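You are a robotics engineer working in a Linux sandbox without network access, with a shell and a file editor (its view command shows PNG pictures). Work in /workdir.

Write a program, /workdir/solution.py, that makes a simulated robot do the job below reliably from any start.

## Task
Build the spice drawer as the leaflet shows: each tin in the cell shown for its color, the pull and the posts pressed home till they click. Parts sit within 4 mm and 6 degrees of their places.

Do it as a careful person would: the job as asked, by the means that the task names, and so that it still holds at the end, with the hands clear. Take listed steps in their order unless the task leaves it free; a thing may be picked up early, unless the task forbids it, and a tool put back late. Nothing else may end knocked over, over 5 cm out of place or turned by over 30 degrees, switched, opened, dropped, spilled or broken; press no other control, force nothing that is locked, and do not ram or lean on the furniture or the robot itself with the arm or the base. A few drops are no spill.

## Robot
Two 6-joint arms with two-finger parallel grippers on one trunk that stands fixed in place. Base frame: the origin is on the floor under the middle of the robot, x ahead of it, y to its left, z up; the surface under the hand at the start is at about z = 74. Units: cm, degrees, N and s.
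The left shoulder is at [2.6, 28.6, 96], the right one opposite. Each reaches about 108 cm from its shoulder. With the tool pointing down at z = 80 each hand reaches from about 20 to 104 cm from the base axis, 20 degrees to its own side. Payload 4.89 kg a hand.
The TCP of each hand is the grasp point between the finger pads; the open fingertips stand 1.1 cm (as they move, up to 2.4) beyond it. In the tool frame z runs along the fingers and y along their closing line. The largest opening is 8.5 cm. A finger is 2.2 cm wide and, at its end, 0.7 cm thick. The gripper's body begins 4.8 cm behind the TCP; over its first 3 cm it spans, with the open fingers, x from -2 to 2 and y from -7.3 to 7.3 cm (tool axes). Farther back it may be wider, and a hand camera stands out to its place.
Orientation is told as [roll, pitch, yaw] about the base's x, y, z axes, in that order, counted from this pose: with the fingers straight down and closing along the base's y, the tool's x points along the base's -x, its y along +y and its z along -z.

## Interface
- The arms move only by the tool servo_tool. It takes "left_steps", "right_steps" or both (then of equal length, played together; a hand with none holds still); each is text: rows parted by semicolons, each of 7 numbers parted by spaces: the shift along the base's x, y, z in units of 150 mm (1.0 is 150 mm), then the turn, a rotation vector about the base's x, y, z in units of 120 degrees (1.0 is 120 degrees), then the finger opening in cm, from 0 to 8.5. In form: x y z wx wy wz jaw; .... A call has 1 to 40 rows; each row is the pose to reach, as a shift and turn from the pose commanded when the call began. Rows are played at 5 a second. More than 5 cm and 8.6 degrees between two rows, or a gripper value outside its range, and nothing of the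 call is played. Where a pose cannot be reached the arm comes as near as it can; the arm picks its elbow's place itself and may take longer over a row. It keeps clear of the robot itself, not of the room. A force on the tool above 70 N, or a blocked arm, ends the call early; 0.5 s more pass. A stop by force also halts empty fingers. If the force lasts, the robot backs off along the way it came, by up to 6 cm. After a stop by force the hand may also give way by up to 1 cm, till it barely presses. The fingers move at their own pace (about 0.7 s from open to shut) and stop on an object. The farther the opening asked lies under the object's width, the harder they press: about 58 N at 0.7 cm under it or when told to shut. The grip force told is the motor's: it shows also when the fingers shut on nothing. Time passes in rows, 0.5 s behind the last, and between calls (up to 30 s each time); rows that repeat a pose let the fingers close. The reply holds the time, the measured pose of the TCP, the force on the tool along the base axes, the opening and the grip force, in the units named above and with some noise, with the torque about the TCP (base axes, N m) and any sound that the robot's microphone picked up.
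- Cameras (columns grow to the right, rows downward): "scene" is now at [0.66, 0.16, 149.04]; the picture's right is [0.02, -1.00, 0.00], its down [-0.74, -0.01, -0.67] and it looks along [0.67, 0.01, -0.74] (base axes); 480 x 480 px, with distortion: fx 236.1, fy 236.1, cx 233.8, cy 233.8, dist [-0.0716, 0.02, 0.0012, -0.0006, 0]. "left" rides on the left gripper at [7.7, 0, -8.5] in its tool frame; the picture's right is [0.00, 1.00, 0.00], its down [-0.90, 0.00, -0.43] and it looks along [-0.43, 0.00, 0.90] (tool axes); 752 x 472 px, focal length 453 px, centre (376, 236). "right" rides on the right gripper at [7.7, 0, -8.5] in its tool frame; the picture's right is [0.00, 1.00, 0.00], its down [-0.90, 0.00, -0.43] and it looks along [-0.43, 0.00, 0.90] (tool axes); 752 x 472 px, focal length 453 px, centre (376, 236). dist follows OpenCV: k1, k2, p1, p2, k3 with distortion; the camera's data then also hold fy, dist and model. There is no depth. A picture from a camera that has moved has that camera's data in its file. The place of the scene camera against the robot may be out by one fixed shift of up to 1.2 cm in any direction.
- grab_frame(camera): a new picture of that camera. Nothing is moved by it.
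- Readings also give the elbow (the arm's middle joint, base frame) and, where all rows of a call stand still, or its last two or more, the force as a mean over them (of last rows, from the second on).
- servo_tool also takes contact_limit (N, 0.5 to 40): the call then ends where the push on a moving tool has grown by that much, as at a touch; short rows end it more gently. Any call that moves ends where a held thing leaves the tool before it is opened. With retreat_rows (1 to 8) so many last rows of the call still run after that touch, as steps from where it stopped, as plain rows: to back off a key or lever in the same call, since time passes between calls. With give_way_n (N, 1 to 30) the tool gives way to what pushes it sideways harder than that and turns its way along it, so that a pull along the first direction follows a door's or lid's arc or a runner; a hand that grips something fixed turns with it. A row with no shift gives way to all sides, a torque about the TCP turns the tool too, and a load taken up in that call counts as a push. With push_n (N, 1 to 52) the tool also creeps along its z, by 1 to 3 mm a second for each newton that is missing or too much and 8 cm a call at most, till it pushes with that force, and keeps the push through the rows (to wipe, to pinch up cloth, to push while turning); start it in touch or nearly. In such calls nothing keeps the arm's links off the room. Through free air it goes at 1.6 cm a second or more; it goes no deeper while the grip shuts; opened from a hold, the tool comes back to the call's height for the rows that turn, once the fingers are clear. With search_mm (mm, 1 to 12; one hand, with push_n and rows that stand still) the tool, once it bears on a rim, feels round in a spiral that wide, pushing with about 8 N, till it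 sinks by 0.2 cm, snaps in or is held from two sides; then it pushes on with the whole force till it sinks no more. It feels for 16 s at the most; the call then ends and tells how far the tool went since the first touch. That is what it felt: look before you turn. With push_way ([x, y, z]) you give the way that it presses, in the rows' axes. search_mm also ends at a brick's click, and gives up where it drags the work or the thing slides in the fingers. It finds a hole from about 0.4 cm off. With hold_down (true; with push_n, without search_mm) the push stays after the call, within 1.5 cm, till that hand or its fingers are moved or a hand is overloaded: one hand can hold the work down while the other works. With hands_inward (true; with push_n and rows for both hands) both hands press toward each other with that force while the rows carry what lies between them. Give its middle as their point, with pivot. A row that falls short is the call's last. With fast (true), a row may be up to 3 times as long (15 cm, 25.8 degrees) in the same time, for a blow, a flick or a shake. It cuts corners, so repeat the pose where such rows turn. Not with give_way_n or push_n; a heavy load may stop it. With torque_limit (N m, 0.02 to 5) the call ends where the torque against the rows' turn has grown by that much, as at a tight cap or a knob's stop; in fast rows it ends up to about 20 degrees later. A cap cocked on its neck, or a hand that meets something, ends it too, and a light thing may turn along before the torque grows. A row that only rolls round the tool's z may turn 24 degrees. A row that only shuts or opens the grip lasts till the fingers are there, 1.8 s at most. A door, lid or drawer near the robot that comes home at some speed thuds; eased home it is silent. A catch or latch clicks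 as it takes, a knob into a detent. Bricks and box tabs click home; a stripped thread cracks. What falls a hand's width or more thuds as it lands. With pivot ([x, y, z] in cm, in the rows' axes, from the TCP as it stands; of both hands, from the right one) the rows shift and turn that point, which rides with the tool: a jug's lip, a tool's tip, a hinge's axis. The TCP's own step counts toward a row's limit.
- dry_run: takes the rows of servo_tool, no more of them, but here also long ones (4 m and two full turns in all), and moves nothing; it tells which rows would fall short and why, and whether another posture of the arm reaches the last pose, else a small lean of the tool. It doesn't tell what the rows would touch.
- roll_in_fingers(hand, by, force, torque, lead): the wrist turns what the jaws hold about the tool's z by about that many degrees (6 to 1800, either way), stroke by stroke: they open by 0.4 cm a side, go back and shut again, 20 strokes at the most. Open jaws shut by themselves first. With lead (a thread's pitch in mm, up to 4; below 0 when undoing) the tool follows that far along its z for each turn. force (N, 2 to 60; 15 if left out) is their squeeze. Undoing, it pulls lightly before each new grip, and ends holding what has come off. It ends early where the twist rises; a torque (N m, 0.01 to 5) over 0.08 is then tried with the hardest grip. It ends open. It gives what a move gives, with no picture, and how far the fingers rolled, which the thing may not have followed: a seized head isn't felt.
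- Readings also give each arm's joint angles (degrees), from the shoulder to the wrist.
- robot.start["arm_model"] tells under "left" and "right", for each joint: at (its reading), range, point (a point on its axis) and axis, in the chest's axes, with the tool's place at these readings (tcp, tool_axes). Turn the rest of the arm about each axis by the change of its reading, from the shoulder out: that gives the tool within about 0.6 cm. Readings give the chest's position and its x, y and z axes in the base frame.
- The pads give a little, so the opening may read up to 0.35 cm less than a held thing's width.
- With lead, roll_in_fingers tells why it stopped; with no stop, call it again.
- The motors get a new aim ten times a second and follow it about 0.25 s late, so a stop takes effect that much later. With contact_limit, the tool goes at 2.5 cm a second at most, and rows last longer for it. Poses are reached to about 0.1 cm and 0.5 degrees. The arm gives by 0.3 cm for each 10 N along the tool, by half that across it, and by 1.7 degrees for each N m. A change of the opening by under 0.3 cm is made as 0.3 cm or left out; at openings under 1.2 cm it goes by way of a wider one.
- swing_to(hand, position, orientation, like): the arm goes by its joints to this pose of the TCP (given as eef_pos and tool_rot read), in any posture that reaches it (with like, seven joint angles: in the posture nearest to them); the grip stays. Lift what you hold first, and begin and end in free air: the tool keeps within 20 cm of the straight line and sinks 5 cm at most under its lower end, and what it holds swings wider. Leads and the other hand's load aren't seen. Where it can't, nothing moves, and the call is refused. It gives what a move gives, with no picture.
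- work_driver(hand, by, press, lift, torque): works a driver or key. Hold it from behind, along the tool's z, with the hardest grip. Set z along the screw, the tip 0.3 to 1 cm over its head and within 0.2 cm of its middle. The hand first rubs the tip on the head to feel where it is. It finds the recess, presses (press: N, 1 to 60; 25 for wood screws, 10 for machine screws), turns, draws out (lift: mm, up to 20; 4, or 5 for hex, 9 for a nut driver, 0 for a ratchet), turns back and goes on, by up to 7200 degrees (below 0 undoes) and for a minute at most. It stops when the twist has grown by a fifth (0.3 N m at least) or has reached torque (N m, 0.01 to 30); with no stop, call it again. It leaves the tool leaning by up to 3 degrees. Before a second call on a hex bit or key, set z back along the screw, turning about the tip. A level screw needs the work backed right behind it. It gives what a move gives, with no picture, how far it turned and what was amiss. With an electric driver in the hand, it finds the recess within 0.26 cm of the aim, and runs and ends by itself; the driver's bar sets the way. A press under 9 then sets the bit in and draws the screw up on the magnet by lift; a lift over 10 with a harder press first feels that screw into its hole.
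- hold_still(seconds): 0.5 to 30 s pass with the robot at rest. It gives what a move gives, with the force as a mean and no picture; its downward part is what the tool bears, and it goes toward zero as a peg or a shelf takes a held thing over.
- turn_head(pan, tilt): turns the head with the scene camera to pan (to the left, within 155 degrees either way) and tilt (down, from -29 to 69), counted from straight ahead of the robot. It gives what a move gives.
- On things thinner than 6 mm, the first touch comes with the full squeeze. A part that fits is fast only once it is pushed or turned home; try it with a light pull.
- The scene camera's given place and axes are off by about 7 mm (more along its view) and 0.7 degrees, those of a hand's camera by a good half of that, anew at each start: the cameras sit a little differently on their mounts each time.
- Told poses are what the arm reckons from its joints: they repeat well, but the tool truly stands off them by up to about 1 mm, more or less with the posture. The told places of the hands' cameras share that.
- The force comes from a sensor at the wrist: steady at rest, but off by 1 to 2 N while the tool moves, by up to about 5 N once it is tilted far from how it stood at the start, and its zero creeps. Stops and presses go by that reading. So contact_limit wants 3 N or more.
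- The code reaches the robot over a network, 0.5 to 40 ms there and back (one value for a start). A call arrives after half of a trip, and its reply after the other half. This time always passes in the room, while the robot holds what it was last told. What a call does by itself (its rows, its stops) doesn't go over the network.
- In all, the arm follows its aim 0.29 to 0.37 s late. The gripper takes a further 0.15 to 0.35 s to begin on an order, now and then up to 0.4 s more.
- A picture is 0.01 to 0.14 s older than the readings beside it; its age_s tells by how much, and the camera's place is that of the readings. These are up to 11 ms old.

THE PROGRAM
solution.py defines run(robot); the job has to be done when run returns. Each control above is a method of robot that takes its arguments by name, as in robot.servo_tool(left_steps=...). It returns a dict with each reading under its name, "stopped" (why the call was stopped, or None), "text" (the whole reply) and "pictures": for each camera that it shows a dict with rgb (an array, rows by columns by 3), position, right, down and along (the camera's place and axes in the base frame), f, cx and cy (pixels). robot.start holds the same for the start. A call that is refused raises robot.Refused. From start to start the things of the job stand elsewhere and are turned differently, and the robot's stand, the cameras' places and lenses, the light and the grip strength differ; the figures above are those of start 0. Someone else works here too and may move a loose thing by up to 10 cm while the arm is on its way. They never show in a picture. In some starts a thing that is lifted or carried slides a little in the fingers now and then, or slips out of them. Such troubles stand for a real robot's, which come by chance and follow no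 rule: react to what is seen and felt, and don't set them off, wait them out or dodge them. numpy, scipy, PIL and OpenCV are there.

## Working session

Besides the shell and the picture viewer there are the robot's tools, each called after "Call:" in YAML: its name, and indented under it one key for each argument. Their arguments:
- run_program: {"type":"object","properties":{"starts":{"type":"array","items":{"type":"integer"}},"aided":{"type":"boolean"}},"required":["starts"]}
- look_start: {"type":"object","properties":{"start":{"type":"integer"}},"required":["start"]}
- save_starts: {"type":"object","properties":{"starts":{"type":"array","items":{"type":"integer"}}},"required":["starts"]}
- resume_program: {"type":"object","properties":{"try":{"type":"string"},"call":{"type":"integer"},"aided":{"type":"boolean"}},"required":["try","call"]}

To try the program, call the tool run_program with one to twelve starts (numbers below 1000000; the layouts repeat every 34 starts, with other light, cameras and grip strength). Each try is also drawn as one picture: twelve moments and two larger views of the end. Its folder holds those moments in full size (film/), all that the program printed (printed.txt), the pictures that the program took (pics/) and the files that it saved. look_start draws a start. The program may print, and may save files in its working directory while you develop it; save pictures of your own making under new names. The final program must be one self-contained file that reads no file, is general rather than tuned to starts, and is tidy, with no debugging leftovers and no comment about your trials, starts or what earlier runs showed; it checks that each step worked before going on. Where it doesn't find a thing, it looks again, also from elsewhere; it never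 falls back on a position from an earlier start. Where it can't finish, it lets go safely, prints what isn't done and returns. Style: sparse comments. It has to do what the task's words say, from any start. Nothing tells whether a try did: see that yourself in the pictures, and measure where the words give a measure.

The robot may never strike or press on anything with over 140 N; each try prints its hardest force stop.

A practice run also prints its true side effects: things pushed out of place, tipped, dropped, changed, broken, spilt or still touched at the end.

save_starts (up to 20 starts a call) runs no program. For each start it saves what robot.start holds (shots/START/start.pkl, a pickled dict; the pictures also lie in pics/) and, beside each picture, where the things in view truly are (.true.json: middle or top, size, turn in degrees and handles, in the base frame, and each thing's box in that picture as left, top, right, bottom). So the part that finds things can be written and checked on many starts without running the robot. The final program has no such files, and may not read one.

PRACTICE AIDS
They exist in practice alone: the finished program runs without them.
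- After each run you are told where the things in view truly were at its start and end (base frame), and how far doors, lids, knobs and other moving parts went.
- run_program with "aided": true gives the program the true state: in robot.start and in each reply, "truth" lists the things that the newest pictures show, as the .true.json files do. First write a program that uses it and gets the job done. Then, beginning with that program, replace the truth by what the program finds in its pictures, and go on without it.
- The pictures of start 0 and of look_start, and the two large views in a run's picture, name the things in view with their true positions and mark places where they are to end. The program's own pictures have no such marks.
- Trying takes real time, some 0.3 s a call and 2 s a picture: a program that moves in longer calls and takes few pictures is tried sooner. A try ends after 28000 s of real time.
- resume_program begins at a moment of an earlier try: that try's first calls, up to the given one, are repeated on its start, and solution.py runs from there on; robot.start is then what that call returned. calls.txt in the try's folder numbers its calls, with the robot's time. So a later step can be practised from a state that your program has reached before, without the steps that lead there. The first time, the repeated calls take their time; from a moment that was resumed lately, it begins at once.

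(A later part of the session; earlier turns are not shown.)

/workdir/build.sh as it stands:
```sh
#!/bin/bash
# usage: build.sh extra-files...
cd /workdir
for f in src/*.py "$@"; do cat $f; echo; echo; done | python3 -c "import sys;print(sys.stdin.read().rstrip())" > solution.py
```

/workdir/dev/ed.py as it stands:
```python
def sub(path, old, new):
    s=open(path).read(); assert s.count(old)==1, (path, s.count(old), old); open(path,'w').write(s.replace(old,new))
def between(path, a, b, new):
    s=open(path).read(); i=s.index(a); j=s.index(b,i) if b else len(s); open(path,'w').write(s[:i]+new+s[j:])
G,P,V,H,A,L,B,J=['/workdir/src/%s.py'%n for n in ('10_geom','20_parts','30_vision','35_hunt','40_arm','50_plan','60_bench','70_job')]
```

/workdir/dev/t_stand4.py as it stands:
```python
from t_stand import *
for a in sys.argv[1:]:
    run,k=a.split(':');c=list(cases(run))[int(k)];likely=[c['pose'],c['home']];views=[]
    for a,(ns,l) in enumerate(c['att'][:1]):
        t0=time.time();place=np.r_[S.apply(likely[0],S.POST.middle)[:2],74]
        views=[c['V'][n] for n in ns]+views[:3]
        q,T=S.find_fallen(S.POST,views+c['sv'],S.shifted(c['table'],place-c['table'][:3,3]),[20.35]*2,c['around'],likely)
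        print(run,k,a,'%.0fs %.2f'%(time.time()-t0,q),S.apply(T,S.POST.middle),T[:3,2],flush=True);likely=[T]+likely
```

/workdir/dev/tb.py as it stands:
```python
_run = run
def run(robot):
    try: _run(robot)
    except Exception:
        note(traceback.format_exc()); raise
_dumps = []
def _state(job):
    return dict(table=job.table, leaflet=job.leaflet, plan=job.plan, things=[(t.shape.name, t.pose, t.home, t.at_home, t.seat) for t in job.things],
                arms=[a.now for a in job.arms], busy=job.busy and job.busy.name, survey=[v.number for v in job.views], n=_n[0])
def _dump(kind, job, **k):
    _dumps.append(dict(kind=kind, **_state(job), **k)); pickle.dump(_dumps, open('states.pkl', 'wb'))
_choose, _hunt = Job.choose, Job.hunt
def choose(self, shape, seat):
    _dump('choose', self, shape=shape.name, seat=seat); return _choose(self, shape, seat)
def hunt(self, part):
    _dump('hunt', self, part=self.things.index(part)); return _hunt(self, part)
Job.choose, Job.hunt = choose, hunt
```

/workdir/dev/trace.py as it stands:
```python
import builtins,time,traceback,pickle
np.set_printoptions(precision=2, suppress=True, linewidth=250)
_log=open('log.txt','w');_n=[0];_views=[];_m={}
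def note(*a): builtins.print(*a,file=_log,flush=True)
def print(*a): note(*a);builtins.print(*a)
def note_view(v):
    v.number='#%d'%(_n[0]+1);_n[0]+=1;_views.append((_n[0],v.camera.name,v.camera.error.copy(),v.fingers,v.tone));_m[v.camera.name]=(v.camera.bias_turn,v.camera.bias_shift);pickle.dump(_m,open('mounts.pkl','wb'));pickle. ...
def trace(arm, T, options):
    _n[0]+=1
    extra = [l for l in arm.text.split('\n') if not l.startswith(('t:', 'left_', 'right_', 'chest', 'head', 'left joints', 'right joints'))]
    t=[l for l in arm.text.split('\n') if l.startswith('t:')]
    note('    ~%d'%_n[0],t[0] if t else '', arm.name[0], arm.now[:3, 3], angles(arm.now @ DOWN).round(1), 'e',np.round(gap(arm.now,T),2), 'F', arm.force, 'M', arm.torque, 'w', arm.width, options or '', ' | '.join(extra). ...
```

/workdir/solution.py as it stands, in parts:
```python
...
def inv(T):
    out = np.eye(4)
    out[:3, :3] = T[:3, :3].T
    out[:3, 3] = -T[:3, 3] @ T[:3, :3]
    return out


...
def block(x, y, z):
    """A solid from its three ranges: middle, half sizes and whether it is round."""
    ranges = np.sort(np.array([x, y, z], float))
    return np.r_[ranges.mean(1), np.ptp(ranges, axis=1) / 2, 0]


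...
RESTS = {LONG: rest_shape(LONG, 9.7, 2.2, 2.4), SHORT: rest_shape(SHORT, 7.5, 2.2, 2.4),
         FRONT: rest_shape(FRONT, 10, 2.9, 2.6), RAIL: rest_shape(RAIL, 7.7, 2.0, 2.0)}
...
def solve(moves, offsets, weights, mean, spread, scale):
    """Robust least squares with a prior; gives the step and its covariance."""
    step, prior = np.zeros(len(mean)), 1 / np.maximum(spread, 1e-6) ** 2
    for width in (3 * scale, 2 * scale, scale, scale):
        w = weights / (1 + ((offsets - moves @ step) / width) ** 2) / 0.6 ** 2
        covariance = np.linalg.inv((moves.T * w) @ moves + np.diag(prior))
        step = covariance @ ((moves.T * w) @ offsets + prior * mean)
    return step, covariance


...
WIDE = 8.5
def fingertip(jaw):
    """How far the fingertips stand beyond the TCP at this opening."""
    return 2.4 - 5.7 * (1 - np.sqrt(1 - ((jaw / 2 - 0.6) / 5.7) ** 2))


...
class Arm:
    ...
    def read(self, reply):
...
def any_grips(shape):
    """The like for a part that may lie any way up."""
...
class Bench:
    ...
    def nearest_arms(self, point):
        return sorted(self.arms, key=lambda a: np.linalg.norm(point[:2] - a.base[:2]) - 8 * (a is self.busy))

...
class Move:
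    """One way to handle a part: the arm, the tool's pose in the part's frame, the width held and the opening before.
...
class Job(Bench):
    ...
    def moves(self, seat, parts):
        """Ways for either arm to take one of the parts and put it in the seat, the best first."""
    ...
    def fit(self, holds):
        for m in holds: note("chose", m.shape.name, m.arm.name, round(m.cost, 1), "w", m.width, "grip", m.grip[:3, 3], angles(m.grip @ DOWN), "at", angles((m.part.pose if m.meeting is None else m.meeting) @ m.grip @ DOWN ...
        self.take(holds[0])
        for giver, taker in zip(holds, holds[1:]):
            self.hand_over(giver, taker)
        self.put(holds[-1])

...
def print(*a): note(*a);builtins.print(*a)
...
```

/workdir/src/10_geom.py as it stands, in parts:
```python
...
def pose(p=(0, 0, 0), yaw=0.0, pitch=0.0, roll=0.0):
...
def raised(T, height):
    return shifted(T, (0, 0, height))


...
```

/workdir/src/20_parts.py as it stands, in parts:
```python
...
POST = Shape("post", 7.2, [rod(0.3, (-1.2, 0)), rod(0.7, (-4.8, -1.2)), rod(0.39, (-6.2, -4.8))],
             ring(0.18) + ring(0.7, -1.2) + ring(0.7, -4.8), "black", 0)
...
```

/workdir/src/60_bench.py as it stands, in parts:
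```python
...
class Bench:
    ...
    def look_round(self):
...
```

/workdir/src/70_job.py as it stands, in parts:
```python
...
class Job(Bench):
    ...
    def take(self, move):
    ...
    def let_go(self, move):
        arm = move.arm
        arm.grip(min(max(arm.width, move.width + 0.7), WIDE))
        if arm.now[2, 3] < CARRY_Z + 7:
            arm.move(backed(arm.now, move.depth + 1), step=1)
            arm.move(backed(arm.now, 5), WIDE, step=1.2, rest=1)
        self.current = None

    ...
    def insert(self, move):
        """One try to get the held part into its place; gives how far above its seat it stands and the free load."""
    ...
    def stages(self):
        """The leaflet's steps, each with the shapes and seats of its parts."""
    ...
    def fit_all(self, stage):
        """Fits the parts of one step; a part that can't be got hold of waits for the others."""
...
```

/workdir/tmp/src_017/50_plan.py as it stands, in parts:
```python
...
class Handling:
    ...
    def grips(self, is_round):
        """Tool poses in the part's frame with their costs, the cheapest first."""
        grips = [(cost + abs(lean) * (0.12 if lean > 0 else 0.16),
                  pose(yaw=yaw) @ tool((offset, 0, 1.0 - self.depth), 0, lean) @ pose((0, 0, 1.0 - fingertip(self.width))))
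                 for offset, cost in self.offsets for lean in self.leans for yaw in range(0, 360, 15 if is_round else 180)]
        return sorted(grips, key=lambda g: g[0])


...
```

```bash
cd /workdir; cat > dev/flip.py <<'E'
def build(self):
    self.look_round()
    st = self.stages()
    k = int(abs(self.box.pose[0, 3]) * 1000) % 4
    move = self.choose(*st[5][k])[0]
    self.take(move)
    self.insert(move)
    self.let_go(move)
    part = move.part
    part.pose, part.hunted = self.box.pose @ raised(move.seat, 0.2) @ POST.reverse, True
    self.fit_all(st[5][k:k + 1])
Job.build = build
E
./build.sh dev/trace.py dev/tb.py dev/flip.py; python3 -c "import solution"; rm -f log.txt
```

```text
(no output)
```

Call:
run_program:
  starts: [170,175]

```text
start 170: the program ran to its end; ended at 660 s after 270 calls; force stops 0; side effects: none; picture: runs/037_start170/film.png
truly, at the start (base frame, cm): spice drawer box middle [69.7, 3.2, 77.1], turned -85.0 degrees; long divider middle [90.4, 10.7, 77.3], turned -105.0 degrees; long divider middle [93.9, 9.8, 77.3], turned -105.0 degrees; short divider middle [72.2, 42.8, 77.3], turned -10.0 degrees; short divider middle [71.6, 39.1, 77.3], turned -10.0 degrees; short divider middle [71.0, 35.3, 77.3], turned -10.0 degrees; slotted drawer front middle [69.1, 24.8, 80.6], turned -95.0 degrees; paprika tin middle [71.0, -28.6, 77.9], turned 178.0 degrees; basil tin middle [93.1, -10.8, 77.9], turned 94.0 degrees; curry tin middle [60.6, -23.6, 77.9], turned 10.0 degrees; salt tin middle [72.9, -19.9, 77.9], turned 60.0 degrees; gallery rail middle [79.6, -39.4, 76.1], turned -18.0 degrees; gallery rail middle [78.3, -43.4, 76.1], turned -18.0 degrees; edge pull middle [91.7, 31.4, 74.9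], turned 173.0 degrees; rail post middle [84.2, -18.5, 78.1], turned -93.0 degrees; rail post middle [83.9, -22.7, 78.1], turned -93.0 degrees
truly, at the end (base frame, cm): spice drawer box middle [69.7, 3.3, 77.1], turned -85.0 degrees; long divider middle [90.4, 10.7, 77.3], turned -105.0 degrees; long divider middle [93.9, 9.8, 77.3], turned -105.0 degrees; short divider middle [72.2, 42.8, 77.3], turned -10.0 degrees; short divider middle [71.6, 39.1, 77.3], turned -10.0 degrees; short divider middle [71.0, 35.3, 77.3], turned -10.0 degrees; slotted drawer front middle [69.1, 24.8, 80.6], turned -95.0 degrees; paprika tin middle [71.0, -28.6, 77.9], turned 178.0 degrees; basil tin middle [93.1, -10.8, 77.9], turned 94.0 degrees; curry tin middle [60.6, -23.6, 77.9], turned 10.0 degrees; salt tin middle [72.9, -19.9, 77.9], turned 60.0 degrees; gallery rail middle [79.6, -39.4, 76.1], turned -18.0 degrees; gallery rail middle [78.3, -43.4, 76.1], turned -18.0 degrees; edge pull middle [91.7, 31.4, 74.9], turned 173.0 degrees; rail post middle [79.1, 14.7, 81.9], turned 162.0 degrees; slotted rest middle [71.6, 39.1, 75.2], turned -10.0 degrees
The spice drawer is built.

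start 175: the program ran to its end; ended at 612 s after 240 calls; force stops 0; side effects: none; picture: runs/037_start175/film.png
truly, at the start (base frame, cm): spice drawer box middle [69.0, 4.2, 77.1], turned -93.0 degrees; long divider middle [89.3, 2.7, 77.3], turned -94.0 degrees; long divider middle [92.8, 2.4, 77.3], turned -94.0 degrees; short divider middle [72.5, 43.1, 77.3], turned 5.0 degrees; short divider middle [72.8, 39.3, 77.3], turned 5.0 degrees; short divider middle [73.2, 35.5, 77.3], turned 5.0 degrees; slotted drawer front middle [70.6, 25.4, 80.6], turned -88.0 degrees; paprika tin middle [66.7, -20.9, 77.9], turned 85.0 degrees; basil tin middle [67.7, -29.6, 77.9], turned -87.0 degrees; curry tin middle [84.1, -18.0, 77.9], turned 3.0 degrees; salt tin middle [70.7, -49.1, 77.9], turned 150.0 degrees; gallery rail middle [74.4, -37.5, 76.1], turned 2.0 degrees; gallery rail middle [74.5, -41.7, 76.1], turned 2.0 degrees; edge pull middle [91.1, 23.8, 74.9], turned 148.0 degrees; rail post middle [76.2, -19.8, 78.1], turned -90.0 degrees; rail post middle [76.3, -24.0, 78.1], turned -90.0 degrees
truly, at the end (base frame, cm): spice drawer box middle [69.0, 4.2, 77.1], turned -93.0 degrees; long divider middle [89.3, 2.7, 77.3], turned -94.0 degrees; long divider middle [92.8, 2.4, 77.3], turned -94.0 degrees; short divider middle [72.5, 43.1, 77.3], turned 5.0 degrees; short divider middle [72.8, 39.3, 77.3], turned 5.0 degrees; short divider middle [73.2, 35.5, 77.3], turned 5.0 degrees; slotted drawer front middle [70.6, 25.4, 80.6], turned -88.0 degrees; paprika tin middle [66.7, -20.9, 77.9], turned 85.0 degrees; basil tin middle [67.7, -29.6, 77.9], turned -87.0 degrees; curry tin middle [84.1, -18.0, 77.9], turned 3.0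 degrees; salt tin middle [70.7, -49.1, 77.9], turned 150.0 degrees; gallery rail middle [74.4, -37.5, 76.1], turned 2.0 degrees; gallery rail middle [74.5, -41.7, 76.1], turned 2.0 degrees; edge pull middle [91.1, 23.8, 74.9], turned 148.0 degrees; rail post middle [76.2, -19.8, 78.1], turned -90.0 degrees; rail post middle [76.3, -24.0, 78.1], turned -90.0 degrees
The spice drawer is built.
```

```bash
cd /workdir; for s in 170 175; do echo == $s; sed -n '/=====/,$p' runs/037_start$s/log.txt | grep -E "chose|TROUBLE|hunt|found|  left|pressed|SLID|STUCK|Stopped|built|Error" | cut -c1-130 | head -30; done
```

```text
== 170
TROUBLE the post stood on its head
hunt post ['#94', '#96', '#98'] q 0.89 off 0.4 [94.2  46.53 74.75] [-1.  0.  0.]
found post [94.2  46.53 74.7 ] [-177.88   90.    180.  ]
chose post left 3.8 w 1.4 grip [-1.78 -0.   -4.8 ] [-116.57  -90.    116.57] at [2.12 0.   0.  ] 2.8 0
chose post right 2.8 w 1.4 grip [-0.1  -0.37 -0.96] [ 75. -16.   0.] at [-10.68   9.79  42.04] 2.8 0
  left 0.32
  pressed on 0 56 0.35
TROUBLE the post is not home
hunt post ['#176', '#178', '#181'] q 0.46 off 0.1 [79.29 14.57 81.91] [ 0.01 -0.    1.  ]
hunt post ['#183', '#185', '#187'] q 0.48 off 0.0 [79.27 14.58 81.9 ] [ 0.01 -0.    1.  ]
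found post [79.27 14.58 81.9 ] [-174.41    0.    180.  ]
TROUBLE the post stood on its head
hunt post ['#225', '#227', '#229'] q 0.84 off 0.2 [93.96 47.03 74.74] [ 0.    1.   -0.01]
found post [93.96 47.03 74.7 ] [119.63  90.   180.  ]
chose post left 4.2 w 1.4 grip [-1.78 -0.   -4.8 ] [  0.  90. 180.] at [119.63  -0.    -0.  ] 2.8 0
chose post right 2.8 w 1.4 grip [-0.1  -0.37 -0.96] [ 75. -16.   0.] at [-10.68   9.79  42.04] 2.8 0
  left 0.25
The spice drawer is built.
== 175
TROUBLE the post stood on its head
hunt post ['#95', '#97', '#99'] q 0.85 off 0.4 [94.53 40.93 74.68] [-0.04  1.    0.03]
found post [94.53 40.93 74.7 ] [  90.17   90.   -180.  ]
chose post left 7.0 w 1.4 grip [-2.01 -0.   -1.95] [-180.   60.    0.] at [ 90.17 -30.    -0.  ] 2.8 0
  left 0.13
  pressed on 0 56 0.17
TROUBLE the post is not home
hunt post ['#158', '#160', '#162'] q 0.43 off 0.1 [59.3  15.36 81.92] [-0.01  0.02  1.  ]
hunt post ['#164', '#166', '#168'] q 0.42 off 0.0 [59.33 15.36 81.91] [0.01 0.02 1.  ]
hunt post ['#170', '#172', '#174'] q 0.45 off 0.0 [59.33 15.36 81.89] [0.   0.02 1.  ]
found post [59.33 15.36 81.89] [-134.29    0.    180.  ]
TROUBLE the post stood on its head
hunt post ['#206', '#208', '#210'] q 0.90 off 0.5 [93.7  41.21 74.73] [ 1.   -0.   -0.03]
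found post [93.7  41.21 74.7 ] [  90.66   90.   -180.  ]
chose post left 10.6 w 1.4 grip [-2.01 -0.   -1.95] [-180.   60.    0.] at [ 90.66 -30.    -0.  ] 2.8 0
  left 0.06
The spice drawer is built.
```

```bash
cd /workdir; cat > final.sh <<'E'
#!/bin/bash
cd /workdir
for f in src/*.py; do grep -v '#dev$' $f; echo; echo; done | python3 -c "import sys,re;print(re.sub(r'\n{4,}','\n\n\n',sys.stdin.read().rstrip()))" > solution.py
E
chmod +x final.sh; ./final.sh; python3 -c "import solution" && wc -l solution.py; grep -nE "note|trace|pickle|#dev|\.number|open\(" solution.py; echo "long lines: $(awk 'length>130' solution.py | wc -l) max $(awk '{print length}' solution.py | sort -n | tail -1)"; python3 -m pyflakes solution.py 2>&1 | head; python3 - <<'E'
import ast,re,collections
src=open('/workdir/solution.py').read();t=ast.parse(src)
words=collections.Counter(re.findall(r'\w+',src))
for n in ast.walk(t):
    if isinstance(n,(ast.FunctionDef,ast.ClassDef)) and words[n.name]<2 and not n.name.startswith('__'): print('unused def',n.name)
    if isinstance(n,ast.Attribute) and isinstance(n.ctx,ast.Store) and words[n.attr]<2: print('unused attr',n.attr)
for n in t.body:
    if isinstance(n,ast.Assign):
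        for x in ast.walk(n.targets[0]):
            if isinstance(x,ast.Name) and words[x.id]<2: print('unused const',x.id)
for f in ast.walk(t):
    if isinstance(f,ast.FunctionDef):
        st={x.id for x in ast.walk(f) if isinstance(x,ast.Name) and isinstance(x.ctx,ast.Store)}|{a.arg for a in f.args.args}
        ld={x.id for x in ast.walk(f) if isinstance(x,ast.Name) and isinstance(x.ctx,ast.Load)}
        if st-ld-{'_','self'}: print(f.name,st-ld-{'_','self'})
attrs={n.attr for n in ast.walk(t) if isinstance(n,ast.Attribute) and isinstance(n.ctx,ast.Store)}-{n.attr for n in ast.walk(t) if isinstance(n,ast.Attribute) and isinstance(n.ctx,ast.Load)}
print('stored never read',attrs)
E
grep -nE "^\s*#" solution.py | grep -v -- "----" ; grep -n "#dev" src/*.py | grep -v "note(" 
```

```text
2193 solution.py
long lines: 7 max 143
python3.13: No module named pyflakes
unused def run
stored never read {'doubt'}
553:# Mean and spread of log(R / G), log(B / G) and log(G), counted from the table's colour.
696:    # Each cell's middle is compared with its own corners, since the light on the sheet is uneven.
2123:                # Its two ends look nearly alike, and only one of them clicks.
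src/40_arm.py:136:            trace(self, poses[n - 1], options)  #dev
src/40_arm.py:151:        note_view(view)  #dev
src/60_bench.py:214:        pickle.dump((self.table, self.leaflet, [(t.shape.name, t.pose) for t in self.things]), open("bench.pkl", "wb"))  #dev
src/70_job.py:283:        margin += getattr(move, 'blind', 0)  #dev
```

```bash
cd /workdir; awk 'length>130 && !/#dev$/ {print FILENAME":"FNR": "$0}' src/*.py; grep -n "doubt" src/*.py | grep -v table_doubt | cut -c1-220; grep -n "solve(" src/*.py
```

```text
src/50_plan.py:163:             grips.append((3 + 0.2 * abs(offset) + 0.04 * abs(lean) + 0.5 * k, tips @ pose((1.1 * np.sign(lean), 0, -fingertip(width))), width))
src/60_bench.py:69:         room = TABLE.solids + [block((-150, 60), (self.table_doubt - 61.9, -90), (-74, 150)), block((36, 70), (-90, 150), (-74, 150))]
src/60_bench.py:131:             arm.camera.tone = np.median([v.tone for v in self.views if v.camera is arm.camera] or [v.tone for v in self.views], axis=0)
src/60_bench.py:169:             arm, yaw = self.nearest_arms(thing.pose[:3, 3])[0], np.degrees(np.arctan2(thing.pose[1, 3], thing.pose[0, 3])) + side - 60
src/70_job.py:86:                     yield Move(cost + fits[0] + 4 * repeats + 0.6 * (arm is not self.busy), arm, part, grip, width, fits[2], fits[1])
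src/70_job.py:152:         distances, skews = (np.arange(1.2, 5.5, 0.6), (0, 15, -15)) if shape in RESTS else (np.arange(2.0, 21, 2), (0, 10, -10, 32, -32))
src/70_job.py:371:             middles += [Move(cost, arm, part, grip, width, min(width + 2 * side, WIDE)) for cost, grip, width in any_grips(part.shape)[::7]]
src/30_vision.py:201:        self.pose, self.quality, self.seen, self.doubt = guess, 0.0, 0, spread
src/30_vision.py:218:        self.doubt = np.sqrt(np.diag(covariance))
src/60_bench.py:205:        note("table q %.2f n %d" % (fit.quality, fit.seen), fit.pose[:2, 3], angles(fit.pose)[0].round(1), untwist(inv(self.table) @ fit.pose), fit.doubt)  #dev
src/70_job.py:423:        note("box", "q %.2f n %d" % (fit.quality, fit.seen), untwist(inv(self.box.pose) @ fit.pose)[[0, 1, 2, 5]], fit.doubt[[0, 1, 2, 5]])  #dev
src/70_job.py:453:        note("base", "q %.2f n %d" % (fit.quality, fit.seen), untwist(inv(base.pose) @ fit.pose)[[0, 1, 2, 5]], fit.doubt[[0, 1, 2, 5]])  #dev
src/30_vision.py:185:def solve(moves, offsets, weights, mean, spread, scale):
src/30_vision.py:214:                step, covariance = solve(np.concatenate([e.moves for e in sets]), offsets, weights, -total, spread, within / 3)
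src/30_vision.py:237:            step = solve(rows[:, :13], rows[:, 13], rows[:, 14], mean, spread, 2.0)[0]
```

```bash
cd /workdir/dev; python3 - <<'E'
from ed import *
sub(V,"self.pose, self.quality, self.seen, self.doubt = guess, 0.0, 0, spread","self.pose, self.quality, self.seen = guess, 0.0, 0")
sub(V,"        self.doubt = np.sqrt(np.diag(covariance))\n","")
sub(V,"""                step, covariance = solve(np.concatenate([e.moves for e in sets]), offsets, weights, -total, spread, within / 3)
                total = total + step
""","""                total = total + solve(np.concatenate([e.moves for e in sets]), offsets, weights, -total, spread, within / 3)
""")
sub(V,"mean, spread, 2.0)[0]","mean, spread, 2.0)")
sub(V,"Robust least squares with a prior; gives the step and its covariance.","Robust least squares with a prior.")
sub(V,"""        covariance = np.linalg.inv((moves.T * w) @ moves + np.diag(prior))
        step = covariance @ ((moves.T * w) @ offsets + prior * mean)
    return step, covariance
""","""        step = np.linalg.solve((moves.T * w) @ moves + np.diag(prior), (moves.T * w) @ offsets + prior * mean)
    return step
""")
sub(B,", fit.doubt)  #dev",")  #dev")
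s=open(J).read().replace(", fit.doubt[[0, 1, 2, 5]])  #dev",")  #dev");open(J,'w').write(s)
sub(L,"""            grips.append((3 + 0.2 * abs(offset) + 0.04 * abs(lean) + 0.5 * k, tips @ pose((1.1 * np.sign(lean), 0, -fingertip(width))), width))
""","""            cost = 3 + 0.2 * abs(offset) + 0.04 * abs(lean) + 0.5 * k
            grips.append((cost, tips @ pose((1.1 * np.sign(lean), 0, -fingertip(width))), width))
""")
sub(B,"""[block((-150, 60), (self.table_doubt - 61.9, -90), (-74, 150)), block((36, 70), (-90, 150), (-74, 150))]""","""[block((-150, 60), (self.table_doubt - 61.9, -90), (-74, 150)),
                               block((36, 70), (-90, 150), (-74, 150))]""")
sub(B,"""            arm.camera.tone = np.median([v.tone for v in self.views if v.camera is arm.camera] or [v.tone for v in self.views], axis=0)
""","""            own = [v for v in self.views if v.camera is arm.camera]
            arm.camera.tone = np.median([v.tone for v in own or self.views], axis=0)
""")
sub(B,"""            arm, yaw = self.nearest_arms(thing.pose[:3, 3])[0], np.degrees(np.arctan2(thing.pose[1, 3], thing.pose[0, 3])) + side - 60
""","""            arm = self.nearest_arms(thing.pose[:3, 3])[0]
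            yaw = np.degrees(np.arctan2(thing.pose[1, 3], thing.pose[0, 3])) + side - 60
""")
sub(J,"""                    yield Move(cost + fits[0] + 4 * repeats + 0.6 * (arm is not self.busy), arm, part, grip, width, fits[2], fits[1])
""","""                    cost += fits[0] + 4 * repeats + 0.6 * (arm is not self.busy)
                    yield Move(cost, arm, part, grip, width, fits[2], fits[1])
""")
sub(J,"""        distances, skews = (np.arange(1.2, 5.5, 0.6), (0, 15, -15)) if shape in RESTS else (np.arange(2.0, 21, 2), (0, 10, -10, 32, -32))
""","""        distances = np.arange(1.2, 5.5, 0.6) if shape in RESTS else np.arange(2.0, 21, 2)
        skews = (0, 15, -15) if shape in RESTS else (0, 10, -10, 32, -32)
""")
sub(J,"""min(width + 2 * side, WIDE)) for cost, grip, width in any_grips(part.shape)[::7]]""","""min(width + 2 * side, WIDE))
                        for cost, grip, width in any_grips(part.shape)[::7]]""")
sub(J,"""        margin += getattr(move, 'blind', 0)  #dev\n""","")
E
cd ..; ./final.sh; python3 -c "import solution" && wc -l solution.py; awk 'length>130' solution.py | wc -l; cd dev; python3 t_stand4.py 034_start175:2
```

```text
2197 solution.py
0
034_start175 2 0 31s 0.90 [ 86.844 -23.588  74.831] [-0.999 -0.044  0.02 ]
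```

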